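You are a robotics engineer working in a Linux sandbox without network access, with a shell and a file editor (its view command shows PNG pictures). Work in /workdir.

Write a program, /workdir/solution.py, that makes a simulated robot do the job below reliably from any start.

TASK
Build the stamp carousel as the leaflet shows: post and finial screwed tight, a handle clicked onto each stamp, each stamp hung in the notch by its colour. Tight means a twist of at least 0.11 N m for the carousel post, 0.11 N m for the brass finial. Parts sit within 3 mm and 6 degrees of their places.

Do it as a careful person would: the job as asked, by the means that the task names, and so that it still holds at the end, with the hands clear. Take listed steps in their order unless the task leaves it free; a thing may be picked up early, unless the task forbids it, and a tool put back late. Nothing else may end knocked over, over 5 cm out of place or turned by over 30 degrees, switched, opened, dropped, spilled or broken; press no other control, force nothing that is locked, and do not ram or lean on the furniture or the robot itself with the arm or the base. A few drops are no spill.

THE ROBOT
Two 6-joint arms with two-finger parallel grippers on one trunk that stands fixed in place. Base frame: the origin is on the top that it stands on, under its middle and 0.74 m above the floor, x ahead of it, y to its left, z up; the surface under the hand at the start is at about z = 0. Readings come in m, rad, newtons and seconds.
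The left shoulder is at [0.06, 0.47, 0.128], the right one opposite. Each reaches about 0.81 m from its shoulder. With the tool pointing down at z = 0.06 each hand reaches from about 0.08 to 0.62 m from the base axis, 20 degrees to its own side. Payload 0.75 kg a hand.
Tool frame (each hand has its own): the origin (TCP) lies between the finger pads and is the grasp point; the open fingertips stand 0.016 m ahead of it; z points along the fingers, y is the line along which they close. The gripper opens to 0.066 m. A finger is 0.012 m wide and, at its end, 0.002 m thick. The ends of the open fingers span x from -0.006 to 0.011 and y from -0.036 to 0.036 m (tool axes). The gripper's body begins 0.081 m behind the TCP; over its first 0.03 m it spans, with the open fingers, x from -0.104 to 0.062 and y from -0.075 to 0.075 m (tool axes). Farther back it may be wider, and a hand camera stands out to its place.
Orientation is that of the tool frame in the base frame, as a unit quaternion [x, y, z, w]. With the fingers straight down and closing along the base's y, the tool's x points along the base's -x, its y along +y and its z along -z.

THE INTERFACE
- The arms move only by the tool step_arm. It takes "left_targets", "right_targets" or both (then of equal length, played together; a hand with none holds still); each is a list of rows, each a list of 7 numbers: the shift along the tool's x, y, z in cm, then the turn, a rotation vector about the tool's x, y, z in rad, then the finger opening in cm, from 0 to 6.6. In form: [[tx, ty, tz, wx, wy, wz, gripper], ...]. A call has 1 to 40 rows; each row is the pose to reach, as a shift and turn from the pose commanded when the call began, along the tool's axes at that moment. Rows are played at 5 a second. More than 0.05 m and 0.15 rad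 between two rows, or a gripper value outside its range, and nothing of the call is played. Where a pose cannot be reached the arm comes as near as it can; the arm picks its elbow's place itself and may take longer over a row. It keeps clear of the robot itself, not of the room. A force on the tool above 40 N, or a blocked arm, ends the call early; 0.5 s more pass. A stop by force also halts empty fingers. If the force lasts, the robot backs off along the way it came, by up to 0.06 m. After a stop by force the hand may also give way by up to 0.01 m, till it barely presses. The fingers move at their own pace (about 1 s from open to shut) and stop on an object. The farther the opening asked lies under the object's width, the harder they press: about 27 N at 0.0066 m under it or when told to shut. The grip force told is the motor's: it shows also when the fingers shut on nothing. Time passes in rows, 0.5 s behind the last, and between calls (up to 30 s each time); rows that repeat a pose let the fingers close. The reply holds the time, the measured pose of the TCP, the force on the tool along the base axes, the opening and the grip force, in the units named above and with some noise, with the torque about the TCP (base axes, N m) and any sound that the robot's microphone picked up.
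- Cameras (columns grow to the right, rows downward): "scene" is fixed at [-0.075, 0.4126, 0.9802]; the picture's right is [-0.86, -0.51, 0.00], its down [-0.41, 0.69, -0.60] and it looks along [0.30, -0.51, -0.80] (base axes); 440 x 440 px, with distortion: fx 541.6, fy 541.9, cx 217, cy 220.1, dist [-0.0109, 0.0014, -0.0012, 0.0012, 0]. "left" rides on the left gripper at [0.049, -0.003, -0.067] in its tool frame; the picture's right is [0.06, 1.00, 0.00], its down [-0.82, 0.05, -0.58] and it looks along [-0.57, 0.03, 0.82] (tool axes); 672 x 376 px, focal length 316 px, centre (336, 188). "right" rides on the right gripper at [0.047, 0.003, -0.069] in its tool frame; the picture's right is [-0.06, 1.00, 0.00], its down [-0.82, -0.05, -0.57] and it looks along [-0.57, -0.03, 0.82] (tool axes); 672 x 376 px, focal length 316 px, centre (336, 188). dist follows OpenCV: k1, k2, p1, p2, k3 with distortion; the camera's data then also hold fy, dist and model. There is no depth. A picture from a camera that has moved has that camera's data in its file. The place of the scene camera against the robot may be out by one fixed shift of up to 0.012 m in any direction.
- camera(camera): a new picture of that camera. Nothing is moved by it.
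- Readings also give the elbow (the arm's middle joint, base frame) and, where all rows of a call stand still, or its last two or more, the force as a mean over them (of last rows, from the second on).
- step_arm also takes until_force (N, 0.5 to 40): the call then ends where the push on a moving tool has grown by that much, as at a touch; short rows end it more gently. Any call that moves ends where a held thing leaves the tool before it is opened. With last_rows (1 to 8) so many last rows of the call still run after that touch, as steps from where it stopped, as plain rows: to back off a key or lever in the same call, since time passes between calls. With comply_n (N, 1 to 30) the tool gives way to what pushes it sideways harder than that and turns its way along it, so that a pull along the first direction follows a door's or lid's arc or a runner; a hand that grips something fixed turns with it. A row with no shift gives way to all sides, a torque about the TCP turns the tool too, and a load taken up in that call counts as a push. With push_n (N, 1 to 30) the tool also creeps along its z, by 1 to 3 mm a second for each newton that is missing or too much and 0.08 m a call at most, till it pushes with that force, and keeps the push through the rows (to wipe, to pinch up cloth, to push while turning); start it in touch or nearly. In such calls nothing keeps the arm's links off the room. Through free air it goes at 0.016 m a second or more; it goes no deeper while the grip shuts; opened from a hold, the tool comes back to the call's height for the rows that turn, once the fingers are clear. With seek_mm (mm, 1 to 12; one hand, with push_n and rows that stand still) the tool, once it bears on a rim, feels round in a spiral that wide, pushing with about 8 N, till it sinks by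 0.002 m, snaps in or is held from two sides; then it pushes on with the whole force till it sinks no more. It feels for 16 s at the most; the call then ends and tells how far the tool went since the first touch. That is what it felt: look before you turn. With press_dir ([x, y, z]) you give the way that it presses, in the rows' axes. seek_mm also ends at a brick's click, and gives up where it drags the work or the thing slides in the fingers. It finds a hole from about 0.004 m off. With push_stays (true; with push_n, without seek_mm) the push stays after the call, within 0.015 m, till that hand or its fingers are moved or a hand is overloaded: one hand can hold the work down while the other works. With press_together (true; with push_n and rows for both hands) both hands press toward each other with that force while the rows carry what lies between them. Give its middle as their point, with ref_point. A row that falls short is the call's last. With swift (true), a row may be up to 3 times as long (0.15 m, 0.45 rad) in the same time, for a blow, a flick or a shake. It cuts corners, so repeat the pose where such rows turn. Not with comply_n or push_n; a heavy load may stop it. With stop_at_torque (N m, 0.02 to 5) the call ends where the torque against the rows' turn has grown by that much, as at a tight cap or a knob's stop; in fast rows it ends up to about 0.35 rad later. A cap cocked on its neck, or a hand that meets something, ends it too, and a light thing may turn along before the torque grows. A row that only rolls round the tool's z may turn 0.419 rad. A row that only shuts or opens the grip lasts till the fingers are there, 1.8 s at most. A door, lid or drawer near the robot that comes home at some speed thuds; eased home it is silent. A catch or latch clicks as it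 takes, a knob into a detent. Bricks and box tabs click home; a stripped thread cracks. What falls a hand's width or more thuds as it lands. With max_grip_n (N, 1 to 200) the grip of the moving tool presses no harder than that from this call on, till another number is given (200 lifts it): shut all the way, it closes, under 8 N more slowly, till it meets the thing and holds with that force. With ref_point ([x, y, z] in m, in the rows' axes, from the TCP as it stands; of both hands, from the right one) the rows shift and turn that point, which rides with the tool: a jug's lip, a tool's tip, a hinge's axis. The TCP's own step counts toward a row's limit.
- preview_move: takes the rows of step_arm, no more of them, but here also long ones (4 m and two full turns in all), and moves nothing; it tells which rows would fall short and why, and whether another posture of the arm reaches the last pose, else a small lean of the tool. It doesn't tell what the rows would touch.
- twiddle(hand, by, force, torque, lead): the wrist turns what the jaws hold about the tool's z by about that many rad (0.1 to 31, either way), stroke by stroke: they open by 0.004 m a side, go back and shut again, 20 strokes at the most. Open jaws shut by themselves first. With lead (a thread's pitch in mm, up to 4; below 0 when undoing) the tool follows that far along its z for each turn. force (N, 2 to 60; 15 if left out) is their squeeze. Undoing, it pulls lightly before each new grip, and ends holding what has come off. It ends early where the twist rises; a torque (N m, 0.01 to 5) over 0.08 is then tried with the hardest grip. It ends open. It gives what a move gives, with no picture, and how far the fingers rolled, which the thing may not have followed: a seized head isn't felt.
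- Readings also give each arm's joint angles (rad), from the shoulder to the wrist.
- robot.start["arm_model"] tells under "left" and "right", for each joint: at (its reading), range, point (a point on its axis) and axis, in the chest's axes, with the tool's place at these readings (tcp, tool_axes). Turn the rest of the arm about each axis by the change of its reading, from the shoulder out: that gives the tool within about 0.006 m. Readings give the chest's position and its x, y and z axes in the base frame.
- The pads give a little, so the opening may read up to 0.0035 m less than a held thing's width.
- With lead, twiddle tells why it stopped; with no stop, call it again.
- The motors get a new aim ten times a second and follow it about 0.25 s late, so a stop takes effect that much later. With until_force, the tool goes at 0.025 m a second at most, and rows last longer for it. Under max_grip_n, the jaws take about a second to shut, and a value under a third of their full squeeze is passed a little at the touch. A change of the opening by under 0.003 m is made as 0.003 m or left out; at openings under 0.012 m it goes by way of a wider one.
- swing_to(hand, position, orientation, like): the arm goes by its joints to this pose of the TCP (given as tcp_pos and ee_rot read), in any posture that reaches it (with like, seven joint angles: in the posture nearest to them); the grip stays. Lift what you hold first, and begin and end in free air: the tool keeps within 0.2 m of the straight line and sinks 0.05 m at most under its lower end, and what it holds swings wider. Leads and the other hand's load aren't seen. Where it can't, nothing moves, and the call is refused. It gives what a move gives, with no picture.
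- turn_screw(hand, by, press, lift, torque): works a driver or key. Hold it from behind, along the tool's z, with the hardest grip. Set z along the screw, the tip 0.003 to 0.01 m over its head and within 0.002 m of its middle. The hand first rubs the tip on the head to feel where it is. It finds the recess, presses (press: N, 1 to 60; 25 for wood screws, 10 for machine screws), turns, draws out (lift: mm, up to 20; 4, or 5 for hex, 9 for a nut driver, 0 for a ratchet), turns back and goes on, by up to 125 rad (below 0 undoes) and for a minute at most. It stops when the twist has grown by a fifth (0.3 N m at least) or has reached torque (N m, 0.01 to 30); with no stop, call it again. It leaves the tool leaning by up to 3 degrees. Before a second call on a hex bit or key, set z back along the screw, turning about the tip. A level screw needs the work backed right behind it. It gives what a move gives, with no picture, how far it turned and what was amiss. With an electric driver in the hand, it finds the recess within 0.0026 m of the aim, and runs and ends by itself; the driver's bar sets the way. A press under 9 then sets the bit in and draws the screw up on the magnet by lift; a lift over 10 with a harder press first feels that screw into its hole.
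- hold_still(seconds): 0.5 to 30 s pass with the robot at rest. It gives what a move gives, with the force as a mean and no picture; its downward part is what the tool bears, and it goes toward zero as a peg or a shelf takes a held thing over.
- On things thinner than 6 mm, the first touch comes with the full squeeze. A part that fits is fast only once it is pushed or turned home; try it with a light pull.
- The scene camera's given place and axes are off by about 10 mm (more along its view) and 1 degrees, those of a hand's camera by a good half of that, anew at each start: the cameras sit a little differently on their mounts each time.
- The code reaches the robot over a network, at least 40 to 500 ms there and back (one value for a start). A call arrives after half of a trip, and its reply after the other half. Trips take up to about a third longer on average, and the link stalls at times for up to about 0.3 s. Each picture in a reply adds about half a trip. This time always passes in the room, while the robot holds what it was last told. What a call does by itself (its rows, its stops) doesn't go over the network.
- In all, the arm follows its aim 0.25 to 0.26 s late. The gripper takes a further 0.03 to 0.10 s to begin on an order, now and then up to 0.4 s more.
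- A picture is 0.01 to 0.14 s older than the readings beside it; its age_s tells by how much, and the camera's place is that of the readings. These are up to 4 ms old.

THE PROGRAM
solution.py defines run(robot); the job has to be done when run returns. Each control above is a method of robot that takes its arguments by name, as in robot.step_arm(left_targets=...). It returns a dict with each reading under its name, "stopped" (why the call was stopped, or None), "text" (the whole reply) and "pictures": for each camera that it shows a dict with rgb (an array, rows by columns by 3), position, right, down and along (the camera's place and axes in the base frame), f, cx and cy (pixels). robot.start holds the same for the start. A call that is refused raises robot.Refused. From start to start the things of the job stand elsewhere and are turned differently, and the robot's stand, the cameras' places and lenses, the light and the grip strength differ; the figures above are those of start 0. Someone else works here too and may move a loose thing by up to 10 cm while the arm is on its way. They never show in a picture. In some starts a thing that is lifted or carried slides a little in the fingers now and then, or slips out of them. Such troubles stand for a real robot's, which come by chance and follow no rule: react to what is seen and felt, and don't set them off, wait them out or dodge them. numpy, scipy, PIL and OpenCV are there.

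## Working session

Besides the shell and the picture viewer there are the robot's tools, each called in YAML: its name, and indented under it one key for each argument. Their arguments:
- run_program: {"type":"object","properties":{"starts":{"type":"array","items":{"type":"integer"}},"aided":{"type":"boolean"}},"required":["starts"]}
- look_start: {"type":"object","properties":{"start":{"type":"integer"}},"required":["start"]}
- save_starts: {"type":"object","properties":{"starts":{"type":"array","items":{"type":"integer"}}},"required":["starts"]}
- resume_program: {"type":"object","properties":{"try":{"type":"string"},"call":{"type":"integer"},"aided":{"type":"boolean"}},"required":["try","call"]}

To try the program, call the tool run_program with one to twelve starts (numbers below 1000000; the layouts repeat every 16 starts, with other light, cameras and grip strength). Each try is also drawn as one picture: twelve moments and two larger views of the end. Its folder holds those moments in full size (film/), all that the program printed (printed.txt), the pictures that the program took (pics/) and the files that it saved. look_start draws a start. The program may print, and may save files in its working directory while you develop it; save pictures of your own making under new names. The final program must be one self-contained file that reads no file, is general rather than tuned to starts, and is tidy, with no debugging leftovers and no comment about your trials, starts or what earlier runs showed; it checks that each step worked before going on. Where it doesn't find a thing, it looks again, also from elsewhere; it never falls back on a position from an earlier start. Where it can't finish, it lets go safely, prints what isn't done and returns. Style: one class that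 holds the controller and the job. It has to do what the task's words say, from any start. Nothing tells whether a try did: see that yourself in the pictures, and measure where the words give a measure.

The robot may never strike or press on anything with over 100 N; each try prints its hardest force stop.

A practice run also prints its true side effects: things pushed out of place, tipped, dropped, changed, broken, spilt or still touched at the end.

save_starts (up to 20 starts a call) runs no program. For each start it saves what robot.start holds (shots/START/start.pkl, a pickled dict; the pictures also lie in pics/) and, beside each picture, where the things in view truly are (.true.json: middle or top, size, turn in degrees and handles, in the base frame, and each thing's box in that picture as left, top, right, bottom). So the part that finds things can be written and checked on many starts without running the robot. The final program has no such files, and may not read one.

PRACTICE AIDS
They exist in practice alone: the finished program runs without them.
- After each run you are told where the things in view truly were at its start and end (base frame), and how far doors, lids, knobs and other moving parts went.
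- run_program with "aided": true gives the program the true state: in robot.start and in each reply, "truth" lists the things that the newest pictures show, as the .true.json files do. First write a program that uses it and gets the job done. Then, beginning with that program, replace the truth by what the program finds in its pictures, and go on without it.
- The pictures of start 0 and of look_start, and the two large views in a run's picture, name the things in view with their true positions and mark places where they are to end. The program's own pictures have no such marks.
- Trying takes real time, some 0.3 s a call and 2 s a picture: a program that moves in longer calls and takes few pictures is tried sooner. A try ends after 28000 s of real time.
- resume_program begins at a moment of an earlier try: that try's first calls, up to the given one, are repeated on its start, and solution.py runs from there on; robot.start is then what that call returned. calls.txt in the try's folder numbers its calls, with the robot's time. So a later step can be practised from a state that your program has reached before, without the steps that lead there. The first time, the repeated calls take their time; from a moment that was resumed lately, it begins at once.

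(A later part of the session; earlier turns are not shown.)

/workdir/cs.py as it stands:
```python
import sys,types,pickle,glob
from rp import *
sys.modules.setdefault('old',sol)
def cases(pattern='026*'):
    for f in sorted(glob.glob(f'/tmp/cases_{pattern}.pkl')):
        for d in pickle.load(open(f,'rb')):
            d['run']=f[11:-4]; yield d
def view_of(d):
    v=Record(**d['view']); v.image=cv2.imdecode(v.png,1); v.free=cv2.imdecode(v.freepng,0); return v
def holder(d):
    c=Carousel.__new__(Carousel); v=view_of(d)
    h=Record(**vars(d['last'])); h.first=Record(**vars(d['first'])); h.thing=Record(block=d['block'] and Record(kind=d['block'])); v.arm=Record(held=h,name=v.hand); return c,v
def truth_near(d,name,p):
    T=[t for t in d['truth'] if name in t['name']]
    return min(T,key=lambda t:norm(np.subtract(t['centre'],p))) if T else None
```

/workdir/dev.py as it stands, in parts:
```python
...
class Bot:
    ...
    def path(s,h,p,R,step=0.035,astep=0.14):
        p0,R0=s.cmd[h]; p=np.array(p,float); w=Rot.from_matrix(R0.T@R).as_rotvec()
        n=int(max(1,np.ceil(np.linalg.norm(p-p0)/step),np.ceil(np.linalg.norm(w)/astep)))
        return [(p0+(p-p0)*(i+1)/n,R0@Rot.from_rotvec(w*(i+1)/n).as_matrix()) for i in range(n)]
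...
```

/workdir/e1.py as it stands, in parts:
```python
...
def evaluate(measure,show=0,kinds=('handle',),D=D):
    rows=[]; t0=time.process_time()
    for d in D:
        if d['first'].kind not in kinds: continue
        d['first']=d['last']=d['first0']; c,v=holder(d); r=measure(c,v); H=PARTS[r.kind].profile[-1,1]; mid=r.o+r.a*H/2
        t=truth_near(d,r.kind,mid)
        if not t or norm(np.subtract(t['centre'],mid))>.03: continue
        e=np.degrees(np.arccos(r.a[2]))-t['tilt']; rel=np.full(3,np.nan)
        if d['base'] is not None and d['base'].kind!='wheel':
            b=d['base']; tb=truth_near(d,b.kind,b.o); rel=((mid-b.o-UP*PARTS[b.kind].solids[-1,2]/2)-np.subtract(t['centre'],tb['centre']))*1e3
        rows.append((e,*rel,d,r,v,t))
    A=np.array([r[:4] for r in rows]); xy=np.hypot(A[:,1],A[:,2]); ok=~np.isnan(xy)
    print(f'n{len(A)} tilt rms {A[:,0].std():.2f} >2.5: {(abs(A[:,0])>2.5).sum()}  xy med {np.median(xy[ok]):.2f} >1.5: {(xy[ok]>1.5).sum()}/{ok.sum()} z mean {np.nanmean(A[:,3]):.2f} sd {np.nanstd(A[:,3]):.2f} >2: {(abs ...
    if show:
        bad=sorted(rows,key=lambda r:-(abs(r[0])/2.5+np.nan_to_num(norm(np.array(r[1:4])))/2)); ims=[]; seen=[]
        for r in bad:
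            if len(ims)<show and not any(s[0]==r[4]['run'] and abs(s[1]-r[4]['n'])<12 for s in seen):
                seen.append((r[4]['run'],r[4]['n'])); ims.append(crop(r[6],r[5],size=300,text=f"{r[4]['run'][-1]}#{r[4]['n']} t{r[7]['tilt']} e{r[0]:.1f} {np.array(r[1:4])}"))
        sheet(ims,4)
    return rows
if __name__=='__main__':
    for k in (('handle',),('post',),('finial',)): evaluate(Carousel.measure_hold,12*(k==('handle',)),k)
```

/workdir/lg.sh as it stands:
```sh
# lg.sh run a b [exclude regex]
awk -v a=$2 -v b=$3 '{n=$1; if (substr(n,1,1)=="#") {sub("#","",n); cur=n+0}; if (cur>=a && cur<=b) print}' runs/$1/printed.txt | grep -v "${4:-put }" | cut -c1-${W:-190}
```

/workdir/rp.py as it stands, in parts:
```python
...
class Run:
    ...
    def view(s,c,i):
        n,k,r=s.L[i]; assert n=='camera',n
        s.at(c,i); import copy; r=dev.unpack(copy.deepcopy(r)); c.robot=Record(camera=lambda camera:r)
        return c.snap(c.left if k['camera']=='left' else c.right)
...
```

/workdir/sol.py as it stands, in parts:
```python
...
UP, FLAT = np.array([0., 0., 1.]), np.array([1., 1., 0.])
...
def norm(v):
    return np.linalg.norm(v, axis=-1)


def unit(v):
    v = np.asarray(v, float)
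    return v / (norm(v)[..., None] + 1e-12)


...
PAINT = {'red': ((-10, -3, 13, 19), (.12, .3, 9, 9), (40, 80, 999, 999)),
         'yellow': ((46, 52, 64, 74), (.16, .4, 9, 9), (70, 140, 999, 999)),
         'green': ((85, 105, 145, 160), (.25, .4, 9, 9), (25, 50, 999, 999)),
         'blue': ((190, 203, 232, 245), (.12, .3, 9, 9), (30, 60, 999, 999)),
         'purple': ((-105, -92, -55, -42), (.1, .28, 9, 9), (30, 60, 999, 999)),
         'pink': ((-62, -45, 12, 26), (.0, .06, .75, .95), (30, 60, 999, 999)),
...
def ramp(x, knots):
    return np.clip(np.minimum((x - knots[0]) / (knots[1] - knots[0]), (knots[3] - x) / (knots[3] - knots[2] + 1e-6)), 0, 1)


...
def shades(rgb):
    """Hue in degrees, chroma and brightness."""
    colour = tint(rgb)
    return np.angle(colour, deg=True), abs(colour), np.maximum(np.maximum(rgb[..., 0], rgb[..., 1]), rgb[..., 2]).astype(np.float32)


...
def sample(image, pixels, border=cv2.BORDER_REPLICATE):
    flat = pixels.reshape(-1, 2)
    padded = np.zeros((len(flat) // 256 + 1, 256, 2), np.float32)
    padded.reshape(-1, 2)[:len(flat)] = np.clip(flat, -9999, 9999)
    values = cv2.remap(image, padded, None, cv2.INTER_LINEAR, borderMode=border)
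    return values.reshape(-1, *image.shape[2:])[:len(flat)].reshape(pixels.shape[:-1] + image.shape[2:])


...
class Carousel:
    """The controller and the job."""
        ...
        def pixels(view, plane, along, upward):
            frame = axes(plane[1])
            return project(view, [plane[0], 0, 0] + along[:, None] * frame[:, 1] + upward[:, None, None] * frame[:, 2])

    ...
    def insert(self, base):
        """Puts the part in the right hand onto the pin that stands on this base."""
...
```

View /workdir/v/m.png

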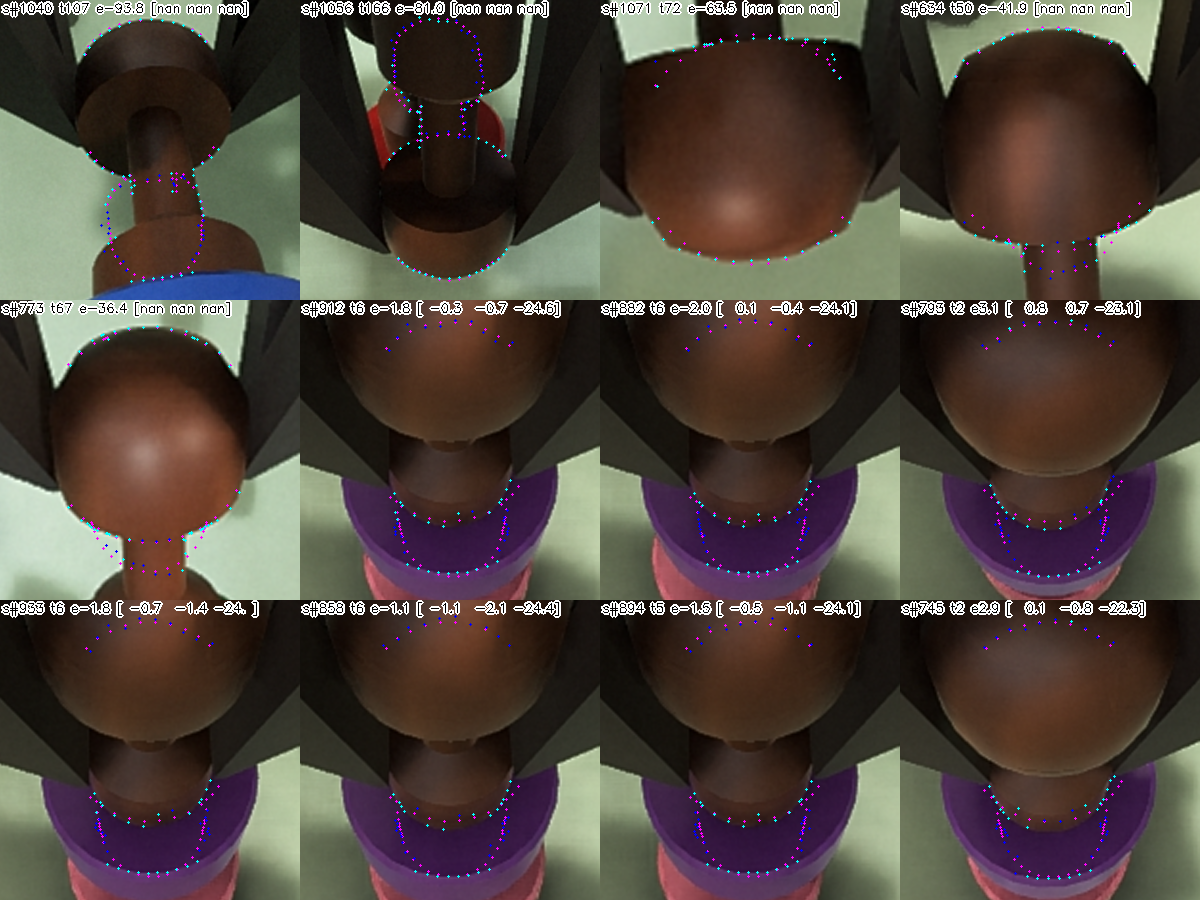

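```bash
cd /workdir; export OMP_NUM_THREADS=1 OPENBLAS_NUM_THREADS=1; cat > /tmp/fix.py <<'E'
import pickle,sys
sys.path.insert(0,'/workdir')
from cs import *
E
sed -i "s/d\['run'\]=f\[11:-4\]; yield d/d.setdefault('run',f[11:-4]); yield d/" cs.py; python3 - <<'E'
from e1 import *
rows=evaluate(Carousel.measure_hold)
last=None
for r in rows:
    d=r[4]
    if d['k']==0: print(); print(d['run'][-1],d['n'],d['block'],'lean',round(np.degrees(np.arctan2(d['first'].a[0],-d['first'].a[2]))),end=': ')
    print(f"{r[7]['tilt']}/{r[0]:.0f}",end=' ')
E
W=160 bash lg.sh 026_start4 400 440 "put \|press" | head -40
```

```text
n273 tilt rms 9.50 >2.5: 121  xy med 1.05 >1.5: 40/150 z mean -2.51 sd 8.56 >2: 47 cpu 0.023

0 454 None lean -15: 0/1 
0 471 None lean 0: 0/0 0/0 0/0 1/-1 1/-1 0/0 
0 505 red lean 0: 0/0 0/0 0/0 
0 537 red lean 0: 1/-1 0/0 0/0 
0 579 red lean 0: 0/0 0/0 
0 634 None lean -59: 3/-2 
0 651 None lean 52: 1/2 
0 668 None lean 0: 0/4 4/-4 4/-4 4/-4 4/-4 8/-5 8/-5 13/0 13/1 8/-8 8/1 10/0 1/10 1/9 1/9 
0 766 green lean 0: 0/4 4/-4 30/7 67/-36 
0 794 green lean 45: 97/-0 0/12 
0 811 green lean 0: 1/4 5/-4 4/-4 
0 838 green lean 0: 0/4 4/-4 
0 926 None lean -66: 5/-4 
0 940 None lean 52: 1/1 
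0 957 None lean 52: 1/2 
0 973 None lean 0: 0/0 0/0 0/0 0/5 
0 1005 purple lean 0: 1/4 5/-4 
0 1041 None lean -66: 3/-1 
0 1056 None lean 90: 166/-81 
0 1071 None lean 45: 72/-63 
0 1090 None lean 52: 1/1 
0 1106 None lean 0: 0/0 0/0 0/0 0/0 0/0 1/-0 
0 1143 pink lean 0: 1/-0 0/0 0/0 
1 219 None lean -28: 1/-0 
1 233 None lean 0: 0/1 0/0 0/0 0/0 1/-1 1/-1 
1 270 red lean 0: 0/0 0/0 1/-1 
1 293 red lean 0: 0/1 1/-1 0/0 
1 315 red lean 0: 0/0 1/-1 
1 330 None lean -40: 7/1 
1 348 None lean -52: 6/1 
1 367 None lean 78: 87/-0 
1 409 None lean -52: 3/-3 
2 256 None lean -27: 0/1 
2 271 None lean 0: 0/1 1/-1 1/-1 1/-0 
2 304 red lean 0: 0/0 1/-1 0/0 
2 402 None lean -40: 11/2 
2 421 None lean -66: 70/-9 
2 441 None lean -45: 3/-1 
2 457 None lean 0: 1/2 3/-3 3/-3 3/-3 2/-1 
2 491 yellow lean 0: 1/3 3/-2 
2 515 None lean 0: 1/3 
2 531 None lean -67: 3/-2 
2 546 None lean 0: 0/1 1/3 3/-3 3/1 1/0 1/2 1/0 1/-1 1/3 
2 602 purple lean 1: 1/2 3/-2 4/-3 
2 629 purple lean 0: 1/0 0/4 50/-42 
2 655 purple lean -66: 97/3 3/-3 
2 671 purple lean 0: 0/4 4/-3 
2 710 None lean -15: 1/-0 
2 727 None lean -1: 1/1 1/1 4/2 4/2 3/3 1/4 2/2 2/2 2/3 2/3 2/3 2/3 2/3 2/3 2/3 2/3 2/3 
2 844 None lean 0: 1/4 5/2 10/-5 6/-1 5/-0 5/-1 6/-1 6/-1 6/-1 5/-1 6/-2 5/-1 6/-2 6/-2 6/-2 6/-2 
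2 958 None lean 0: 1/3 1/-1 1/-0 
4 242 None lean 28: 1/-0 
4 257 None lean 0: 0/0 0/0 0/0 0/0 
4 288 red lean 0: 1/0 0/0 0/0 
4 357 red lean 0: 0/0 1/-1 1/-1 1/-1 
4 396 None lean 52: 1/1 
4 415 None lean 0: 1/3 4/-3 5/-5 5/-5 5/-5 5/-5 5/-4 5/-4 5/-4 4/-3 5/-5 4/-3 4/-3 1/0 2/-2 16/-7 
4 544 None lean 52: 0/1 
4 559 None lean 0: 0/6 6/-6 7/-7 6/-6 6/-6 7/-7 7/-6 6/-4 7/-7 8/-5 9/-7 11/-8 10/-8 8/-8 10/-9 11/-11 
4 661 None lean 0: 0/6 6/-4 6/-4 7/-4 8/-7 6/-6 7/-6 9/-8 9/-6 8/-6 10/-7 9/-8 9/-8 8/-8 9/1 
4 744 None lean 52: 1/1 
4 760 None lean 0: 1/3 3/-0 5/-3 6/-6 5/1 5/-5 6/0 6/1 6/1 5/-0 6/1 6/-1 6/-1 7/-6 6/-5 6/-1 
4 862 None lean 0: 1/3 4/-3 3/-1 3/-3 5/-3 6/1 6/1 6/-4 6/1 6/-5 5/1 5/1 6/-3 5/-2 5/1 5/-3 
4 957 None lean 0: 1/2 4/-3 2/-1 3/-0 6/-5 3/-0 2/-1 1/0 1/1 
4 988 None lean -59: 2/-2 
4 1004 None lean 0: 0/1 1/-1 1/-1 1/4 
4 1035 blue lean 0: 0/5 5/0 107/-94 
4 1068 None lean -66: 3/-1 
4 1089 None lean -64: 1/-1         #402 t758 lower R 45.4 -> 1.8
        #405 t762 release R 40.0 -> handle[ 337.9 -301.4   -0.1]
        #406 t762 spot  handle[ 336.4 -300.7   -0. ] -> handle[ 336.4 -300.7   -0.4]s0.79/1.0
    #406 t762 pick R handle[ 336.4 -300.7   -0. ] lean0 skew0.0 price0.0 c0.0 open40
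      #408 t767 spot  handle[ 336.9 -300.5    0.1] -> handle[ 337.8 -300.3    0.1]s0.90/1.0
      #410 t771 settle R [ 340.4 -299.    84.1]  1.5 2 -> [ 0.4  1.8  2. ]
      #411 t772 settle R [ 340.4 -299.    52.8]  1.5 2 12.0 -> [-1.   0.1 -0.7]
      #412 t774 forget handle[ 336.9 -300.5    0.1]
    #413 t776 insert yellow[143.6 -20.6  -0. ]
      #415 t780 measure_hold  -> handle[159.4 -29.  147.5]a[-6.4 -2.4 99.8] in hand [ 1.9 -0.1  7.8] w23.2
      #415 t780 spot  yellow[143.6 -20.6  -0. ] -> yellow[143.3 -21.2  -0.3]s0.97/1.0
      #417 t783 measure_hold  -> handle[147.8 -18.4  44.1] in hand [ 1.7 -0.1  8. ] w23.2
      #417 t783 spot  yellow[143.6 -20.6  -0. ] -> yellow[143.6 -20.5  -0.4]s0.97/0.8
      #419 t785 measure_hold  -> handle[146.1 -19.6  37.2] in hand [ 1.6 -0.1  8.1] w23.0
      #419 t785 spot  yellow[143.6 -20.6  -0. ] -> yellow[143.3 -21.1  -0.5]s0.99/0.8
      #421 t787 measure_hold  -> handle[145.4 -19.2  37.1] in hand [ 1.7 -0.1  8. ] w23.0
      #421 t787 spot  yellow[143.6 -20.6  -0. ] -> yellow[143.4 -20.4  -0.4]s1.00/0.8
      #423 t789 measure_hold  -> handle[144.4 -19.9  34.8] in hand [ 1.6 -0.1  8.1] w23.0
      #423 t789 spot  yellow[143.6 -20.6  -0. ] -> yellow[143.6 -21.   -0.4]s1.00/0.8
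      #428 t797 lower R 70.8 -> 7.8
      #429 t797 measure_hold  -> handle[144.9 -20.   27.2] in hand [ 1.3 -0.   8.3] w23.0
      #431 t799 measure_hold  -> handle[144.2 -18.4  40.6] in hand [ 1.6 -0.2  8.1] w23.0
      #431 t799 spot  yellow[143.6 -20.6  -0. ] -> yellow[142.9 -19.9  -0.4]s0.99/0.8
      #433 t801 measure_hold  -> handle[143.6 -19.3  41.9] in hand [ 1.9 -0.1  7.8] w23.0
      #433 t801 spot  yellow[143.6 -20.6  -0. ] -> yellow[142.8 -20.2  -0.4]s0.96/0.8
      #435 t803 measure_hold  -> handle[144.4 -17.7  39.6] in hand [ 1.7 -0.1  8. ] w23.0
      #435 t803 spot  yellow[143.6 -20.6  -0. ] -> yellow[143.3 -20.   -0.5]s0.99/0.8
      #437 t806 measure_hold  -> handle[144.1 -18.7  34.8] in hand [ 1.8 -0.1  7.9] w23.0
      #437 t806 spot  yellow[143.6 -20.6  -0. ] -> yellow[143.3 -20.   -0.5]s0.99/0.8
      #439 t808 measure_hold  -> handle[143.7 -20.6  32.3] in hand [ 1.7 -0.1  8. ] w23.0
      #439 t808 spot  yellow[143.6 -20.6  -0. ] -> yellow[143.2 -20.   -0.5]s0.97/0.8
```

```bash
cd /workdir; export OMP_NUM_THREADS=1 OPENBLAS_NUM_THREADS=1; cat > e2.py <<'E'
import warnings; warnings.simplefilter('ignore')
from e1 import *
import sol,dbg
def sane(d):
    t=truth_near(d,d['first'].kind,np.array(d['result'].o)+UP*.03)
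    return not(d['run'][-1]=='2' and (720<d['n']<980 or d['n']==515)) and not (d['run'][-1]=='0' and d['n'] in(1056,1071)) and t and (t['tilt']<25 or t['tilt']>80) and t['tilt']<100
G=[d for d in D if sane(d)]
def variant(slack,power,a,b):
    def likeness2(paint,rgb):
        hues,chromas,values=PAINT[paint]; hue,chroma,value=shades(rgb); middle=(hues[1]+hues[2])/2
        by=ramp((hue-middle+180)%360-180+middle,np.add(hues,np.array([-1,-.5,.5,1])*slack))
        if paint=='black': by=np.maximum(by,np.clip(2-chroma/.06,0,1))
        return by*ramp(chroma,chromas)*ramp(value,values)
    def edges(view, pixels, normals, paint, reach):
        steps = np.arange(-reach - 3, reach + 3.1, .5)
        line = pixels[:, None] + normals[:, None] * steps[:, None]
        aside = (normals[:, ::-1] * [.9, -.9])[:, None]
        rgb = sample(view.image, np.array([line - aside, line, line + aside])).astype(np.float32).mean(0)
        like, tone = likeness2(paint, rgb), np.sqrt(rgb)
        jump = tone[:, 3:-9] - tone[:, 9:-3]
        contrast = norm(jump - .5 * jump.mean(-1, keepdims=True))
        inner, outer = (like[:, :-12] + like[:, 2:-10]) / 2, (like[:, 10:-2] + like[:, 12:]) / 2
        merit = contrast**power * (a + inner) * (b - outer) * np.exp(-.5 * (steps[6:-6] / (reach + 1)) ** 2)
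        rows, best = np.arange(len(pixels)), merit.argmax(1)
        window = rgb[rows[:, None], best[:, None] + np.arange(13)]
        levels = (window * unit(window[:, :3].mean(1) - window[:, -3:].mean(1))[:, None]).sum(2)
        slope = levels[:, :-2] - levels[:, 2:]
        slope = np.maximum(slope - .4 * slope.max(1, keepdims=True), 0) + 1e-6
        return steps[6:-6][best] + slope @ np.arange(-2.5, 2.6, .5) / slope.sum(1), contrast[rows, best], inner[rows, best]
    sol.edges=dbg.edges=edges
if __name__=='__main__':
    for v in ((0,.5,.3,1.3),(0,1,.3,1.3),(15,.5,.3,1.3),(25,.5,.3,1.3),(15,1,.3,1.3),(25,1,.3,1.3),(35,1,.3,1.3),(25,1,.5,1.5)):
        variant(*v); print(v,end=' '); evaluate(Carousel.measure_hold,D=G)
    variant(25,1,.3,1.3); evaluate(Carousel.measure_hold,12,D=G)
E
sed -i "s/r\[4\]\['run'\]\[-1\]/r[4]['run'][-1:]/" e1.py; python3 e2.py
```

```text
(0, 0.5, 0.3, 1.3) n229 tilt rms 3.39 >2.5: 99  xy med 0.96 >1.5: 30/121 z mean 1.14 sd 1.22 >2: 23 cpu 0.020
(0, 1, 0.3, 1.3) n229 tilt rms 2.73 >2.5: 62  xy med 0.68 >1.5: 14/121 z mean 1.12 sd 1.04 >2: 17 cpu 0.020
(15, 0.5, 0.3, 1.3) n229 tilt rms 1.57 >2.5: 16  xy med 0.62 >1.5: 2/121 z mean 1.18 sd 0.83 >2: 10 cpu 0.016
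(25, 0.5, 0.3, 1.3) n229 tilt rms 1.52 >2.5: 14  xy med 0.60 >1.5: 3/121 z mean 1.24 sd 0.81 >2: 12 cpu 0.015
(15, 1, 0.3, 1.3) n229 tilt rms 1.54 >2.5: 15  xy med 0.62 >1.5: 3/121 z mean 1.21 sd 0.82 >2: 9 cpu 0.013
(25, 1, 0.3, 1.3) n229 tilt rms 1.49 >2.5: 14  xy med 0.61 >1.5: 3/121 z mean 1.26 sd 0.79 >2: 11 cpu 0.015
(35, 1, 0.3, 1.3) n229 tilt rms 1.40 >2.5: 9  xy med 0.62 >1.5: 3/121 z mean 1.27 sd 0.78 >2: 12 cpu 0.015
(25, 1, 0.5, 1.5) n229 tilt rms 1.45 >2.5: 13  xy med 0.61 >1.5: 3/121 z mean 1.26 sd 0.79 >2: 11 cpu 0.015
n229 tilt rms 1.49 >2.5: 14  xy med 0.61 >1.5: 3/121 z mean 1.26 sd 0.79 >2: 11 cpu 0.014
```

View /workdir/v/m.png

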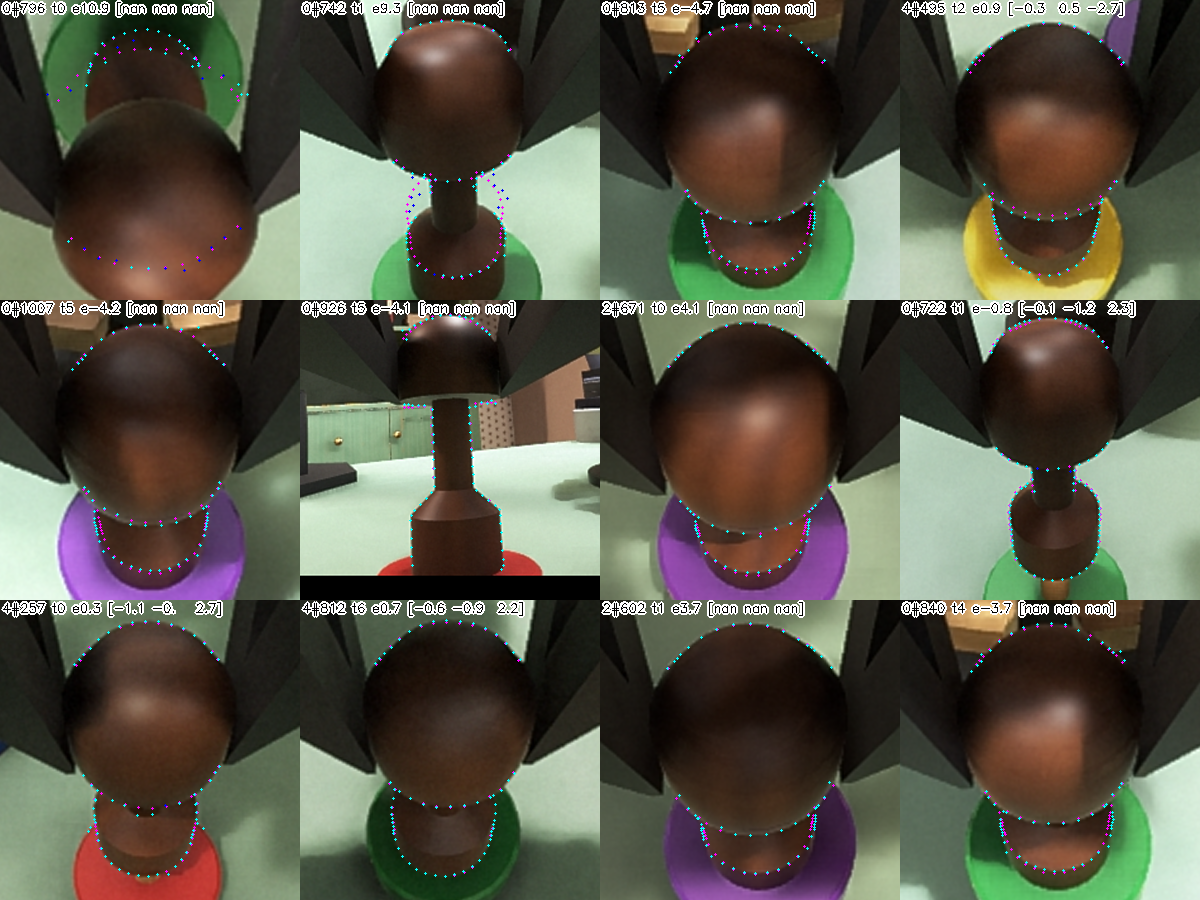

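```bash
cd /workdir; export OMP_NUM_THREADS=1 OPENBLAS_NUM_THREADS=1; cp -r src src_026; cat ed.py build.py pp.sh; cat p1.py; cat d7.py; cat src/h_room.py
```

```text
def sub(f,a,b,n=1):
    f='/workdir/src/'+f; s=open(f).read(); assert a in s,(f,a); open(f,'w').write(s.replace(a,b) if n==0 else s.replace(a,b,n))
def between(f,a,b,new):
    f='/workdir/src/'+f; s=open(f).read(); i=s.index(a); j=s.index(b,i) if b else len(s); open(f,'w').write(s[:i]+new+s[j:])
import glob
def build():
    s=''.join(open(f).read() for f in sorted(glob.glob('/workdir/src/*.py'))); open('/workdir/sol.py','w').write(s.rstrip()+'\n')
build()
export OMP_NUM_THREADS=1 OPENBLAS_NUM_THREADS=1; python3 build.py; (python3 $1 0 1 2 3 4 5 > /tmp/a.txt 2>&1 & sleep .5; python3 $1 6 7 8 9 10 11 > /tmp/b.txt 2>&1; wait); cat /tmp/a.txt /tmp/b.txt
import build,sys,time,dev,pickle
from sol import *
np.set_printoptions(precision=2,suppress=True,linewidth=200)
def surveyed(st):
    L=dev.load(f'runs/024_start{st}/log.pkl')
    class R: start=L[0][2]
    c=Carousel(R); V=[]; T={}
    for n,k,r in L:
        if n=='step_arm': c.read(r)
        if n=='camera':
            R.camera=lambda camera:r; V.append(c.snap(getattr(c,k['camera'])))
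            for t in r['truth']: T[t['name'],tuple(t['centre'])]=t
    return c,V,list(T.values())
def kind(t): return t['name'].replace(' stamp block','').split()[-1]
def compare(c,T):
    out=[];M=[]
    for t in T:
        k=kind(t)
        if k not in PARTS or 'letter' in t['name']: continue
        h=.0145 if k in COLOURS else PARTS[k].profile[-1,1]/2
        E=[(x.o+x.a*h-t['centre'],x) for x in c.things if x.kind==k]
        if not E: out.append(k+' MISSING'); continue
        e,x=min(E,key=lambda e:norm(e[0])); M.append((e,np.array(t['centre']),x))
    G=[m for m in M if norm(m[0])<.02]; A=lambda p:np.array([[1,0,-p[1],p[0]],[0,1,p[0],p[1]]])
    g=np.linalg.lstsq(np.concatenate([A(m[1]) for m in G]),np.concatenate([m[0][:2] for m in G]),rcond=None)[0]
    for e,p,x in M:
        d=norm(e[:2]-A(p)@g)*1e3
        if d>1.3 or abs(e[2])>.0015: out.append(f"{x.kind[:3]} {d:.1f} z{e[2]*1e3:+.1f}")
    print('  ',g*1e3,' '.join(out))
if __name__=='__main__':
  for st in map(int,sys.argv[1:]):
    c,V,T=surveyed(st); t0=time.time(); c.map_room(V)
    print(st,round(time.time()-t0,1),[(round(float(b.centre[1]-b.half[1]),3),round(float(b.centre[1]+b.half[1]),3)) for b in c.leaflets],len(c.missing()),end=''); compare(c,T)
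    pickle.dump(({k:v for k,v in vars(c).items() if k!='robot'},T),open(f'/tmp/s{st}.pkl','wb'))
from dbg import *
import time
def show(g): return f"{g.arm.name[0]}({g.place.o[0]:.2f},{g.place.o[1]:.2f},a{g.place.a[2]:.1f})c{g.cost:.1f}"
for st in map(int,sys.argv[1:]):
    c,T=restore(f'/tmp/s{st}.pkl'); t0=time.time(); out=[]
    def move(things):
        for c.least_gap in (.0015,-.001):
            m=c.best_move(things)
            if m: break
        if not m: out.append(f'\n   NO MOVE {[(t.kind,t.o,t.a) for t in things]}\n'); return False
        g,s=m; t=g.place; sc=c.scene(t); p=c.best_place(g.arm,hold_of(t.kind,g.hold.lean),c.free_places(t.kind,0,s,sc),sc)
        out.append(f'{t.kind[:3]} l{np.degrees(g.hold.lean):.0f}'+('!'*(c.least_gap<0))+(f'p{g.hold.price:.1f}' if g.hold.price else '')+(f' {show(g)}>{show(p)}' if g.cost+p.cost>4.5 else '')+('' if s else ' LIE')+';'); t.o,t.a=p.place.o,p.place.a; c.least_gap=.0015; return True
    for t in list(c.things):
        if (t.kind in COLOURS and norm(t.o-c.foot.o)<.12) or (t.kind=='handle' and norm((core_of(t)-c.foot.o)[:2])<.155): move([t])
    for t,z in((c.post,.026),(c.wheel,.096),(c.finial,.12)):
        if not c.top_grip(t,2.5): move([t])
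        t.o=c.foot.o+UP*z
    for b in c.blocks:
        for i in range(4):
            if c.best_grip(c.right,hold_of('handle'),Record(o=b.o+UP*BLOCK_TOP,a=UP),c.scene(b),1.5) or not move([b]): break
        for i in range(4):
            H=[h for h in c.handles if h.known]; G=[g for g in (c.top_grip(h,3) for h in H if upright(h)) if g]
            if G: c.forget(G[0].place); break
            if not move(H): break
        c.forget(b)
    print(st,f'{time.time()-t0:.0f}s',*out)
    # ---- the room

    def learn_mat(self, arm, views):
        cells = [project(view, CELLS[::4, ::4].reshape(-1, 3)) for view in views]
        tints = tint(np.concatenate([sample(view.image, p)[in_view(view, p)] for view, p in zip(views, cells)]))
        green = tints[(tints * np.exp(-2.1j)).real > .04]
        arm.mat = np.median(green.real) + 1j * np.median(green.imag)

    def map_leaflets(self, views):
        """The leaflets lean back in one plane: the one in which their print agrees between the pictures."""
        prints = []
        for view in views:
            grey, free = np.log(view.image[..., 1].astype(np.float32) + 20), (view.free > 0).astype(np.float32)
            fine, coarse = (cv2.GaussianBlur(grey * free, (0, 0), s) / (cv2.GaussianBlur(free, (0, 0), s) + 1e-3) for s in (2, 8))
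            prints.append(np.clip(fine - coarse, -.15, .15) * free)

        def axes(yaw):
            return rot_z(yaw) @ rot_y(LEAFLET_LEAN)

        def pixels(view, plane, along, upward):
            frame = axes(plane[1])
            return project(view, [plane[0], 0, 0] + along[:, None] * frame[:, 1] + upward[:, None, None] * frame[:, 2])

        def agreement(plane):
            grid = np.arange(-.42, .4, .007), np.arange(.01, .25, .007)
            layers = np.array([sample(image, pixels(view, plane, *grid), cv2.BORDER_CONSTANT) for view, image in zip(views, prints)])
            return (layers.sum(0) ** 2 - (layers ** 2).sum(0)).mean()

        plane = max(((d, yaw) for d in np.arange(.42, .66, .007) for yaw in np.arange(-.15, .16, .05)), key=agreement)
        for step in (1, .5, .25):
            plane = max(((plane[0] + d * step * .004, plane[1] + yaw * step * .02) for d in (-1, 0, 1) for yaw in (-1, 0, 1)), key=agreement)
        along, paper, seen = np.arange(-.6, .7, .003), 0, 0
        for view in views:
            where = pixels(view, plane, along, np.arange(.012, .09, .003))
            shown = in_view(view, where)
            paper, seen = paper + (shown & ~bare(view.arm, sample(view.image, where))).sum(0), seen + shown.sum(0)
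        printed = cv2.morphologyEx((paper >= .7 * seen).astype(np.uint8), cv2.MORPH_OPEN, np.ones((5, 1)))
        printed = cv2.morphologyEx(printed, cv2.MORPH_CLOSE, np.ones((21, 1))).ravel()
        self.leaflets = []
        for first, last in np.nonzero(np.diff(np.r_[0, printed, 0]))[0].reshape(-1, 2):
            if last - first > 20:
                low, high = along[first] - .003, along[last - 1] + .003
                centre = [plane[0], 0, 0] + axes(plane[1]) @ [.1, (low + high) / 2, .13]
                self.leaflets.append(Record(centre=centre, axes=axes(plane[1]), half=np.array([.1, (high - low) / 2, .18])))

    def plan_view(self, views, height, judge):
        """Each picture's verdict on each cell of the table at this height; not a number where it does not show the cell."""
        cells, solids, layers = CELLS.reshape(-1, 3) + UP * height, self.others(), []
        for view in views:
            pixels, layer = project(view, cells), np.full(len(cells), np.nan, np.float32)
            shown = np.nonzero(in_view(view, pixels) & (norm(cells - view.eye) < .5))[0]
            for chunk in np.array_split(shown, 8):
                chunk = chunk[~hidden(cells[chunk], view.eye, solids, .003)]
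                layer[chunk] = judge(view.arm, sample(view.image, pixels[chunk]))
            layers.append(layer.reshape(CELLS.shape[:2]))
        return np.array(layers)

    def map_board(self, views):
        layers = self.plan_view(views, BOARD_TOP, lambda _, rgb: likeness('beech', rgb) - .5)
        wood = (np.nansum(layers, 0) / (np.isfinite(layers).sum(0) + .5)).astype(np.float32)
        wood[CELLS[..., 0] > np.min([box.centre[0] for box in self.leaflets] + [1.]) - .14] = 0
        inner = np.array([(x, y, 0) for x in np.linspace(-1, 1, 21) for y in np.linspace(-1, 1, 15)]) * (BOARD_HALF - .002)
        edge = inner[(abs(inner[:, :2]) > BOARD_HALF[:2] - .003).any(1)]
        outer = edge * (BOARD_HALF + .005) / (BOARD_HALF - .002 + 1e-9)

        def cover(pose):
            inside, rim, outside = (sample(wood, cell_of(points @ rot_z(pose[2]).T + [*pose[:2], 0])).mean() for points in (inner, edge, outer))
            return inside + rim - outside

        middle = CELLS[np.unravel_index(cv2.blur(wood, (33, 33)).argmax(), wood.shape)]
        pose = max((np.array([middle[0] + x, middle[1] + y, yaw]) for x in (-.02, 0, .02) for y in (-.02, 0, .02)
                    for yaw in np.arange(18) * np.pi / 18), key=cover)
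        for step in (.008, .008, .004, .004, .002, .002, .001, .001):
            pose = max((pose + (np.array(move) - 1) * [step, step, step * 10] for move in np.ndindex(3, 3, 3)), key=cover)
        self.boards = [Record(centre=np.array([*pose[:2], BOARD_TOP / 2]), axes=rot_z(pose[2]), half=BOARD_HALF)] if cover(pose) > .3 else []

    def map_clutter(self, views):
        """Whatever else lies on the mat, as each cell's distance from it and from all that has not been seen."""
        def empty(arm, rgb):
            _, chroma, value = shades(rgb)
            return bare(arm, rgb) | (chroma < .25) & (value > 190)

        layers = self.plan_view(views, 0, empty)
        cells, looks = CELLS.reshape(-1, 3), np.isfinite(layers).sum(0)
        known = np.min([solid_distance(cells, solids_of([thing])) for thing in self.things] + [np.ones(len(cells))]
                       + [box_distance(cells, box) - .006 for box in self.boards + self.leaflets], axis=0).reshape(looks.shape) < .012
        taken = ((looks > 0) & (np.nansum(layers > .5, 0) < .2 * looks + .1) & ~known).astype(np.uint8)
        taken = cv2.morphologyEx(taken, cv2.MORPH_OPEN, np.ones((4, 4)))
        unseen = cv2.morphologyEx(((looks == 0) & ~known).astype(np.uint8), cv2.MORPH_OPEN, np.ones((7, 7)))
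        self.clutter, self.unknown = (cv2.distanceTransform(1 - mask, cv2.DIST_L2, 5) * CELL for mask in (taken, taken | unseen))

    def map_room(self, views):
        self.calibrate(views)
        for arm in self.arms:
            self.learn_mat(arm, [view for view in views if view.arm is arm])
        self.map_leaflets(views)
        for _ in range(2):
            self.take_stock(views)
            self.measure_all(views, .003, (6, 3, 2))
        self.map_board(views)
        self.map_clutter(views)
```

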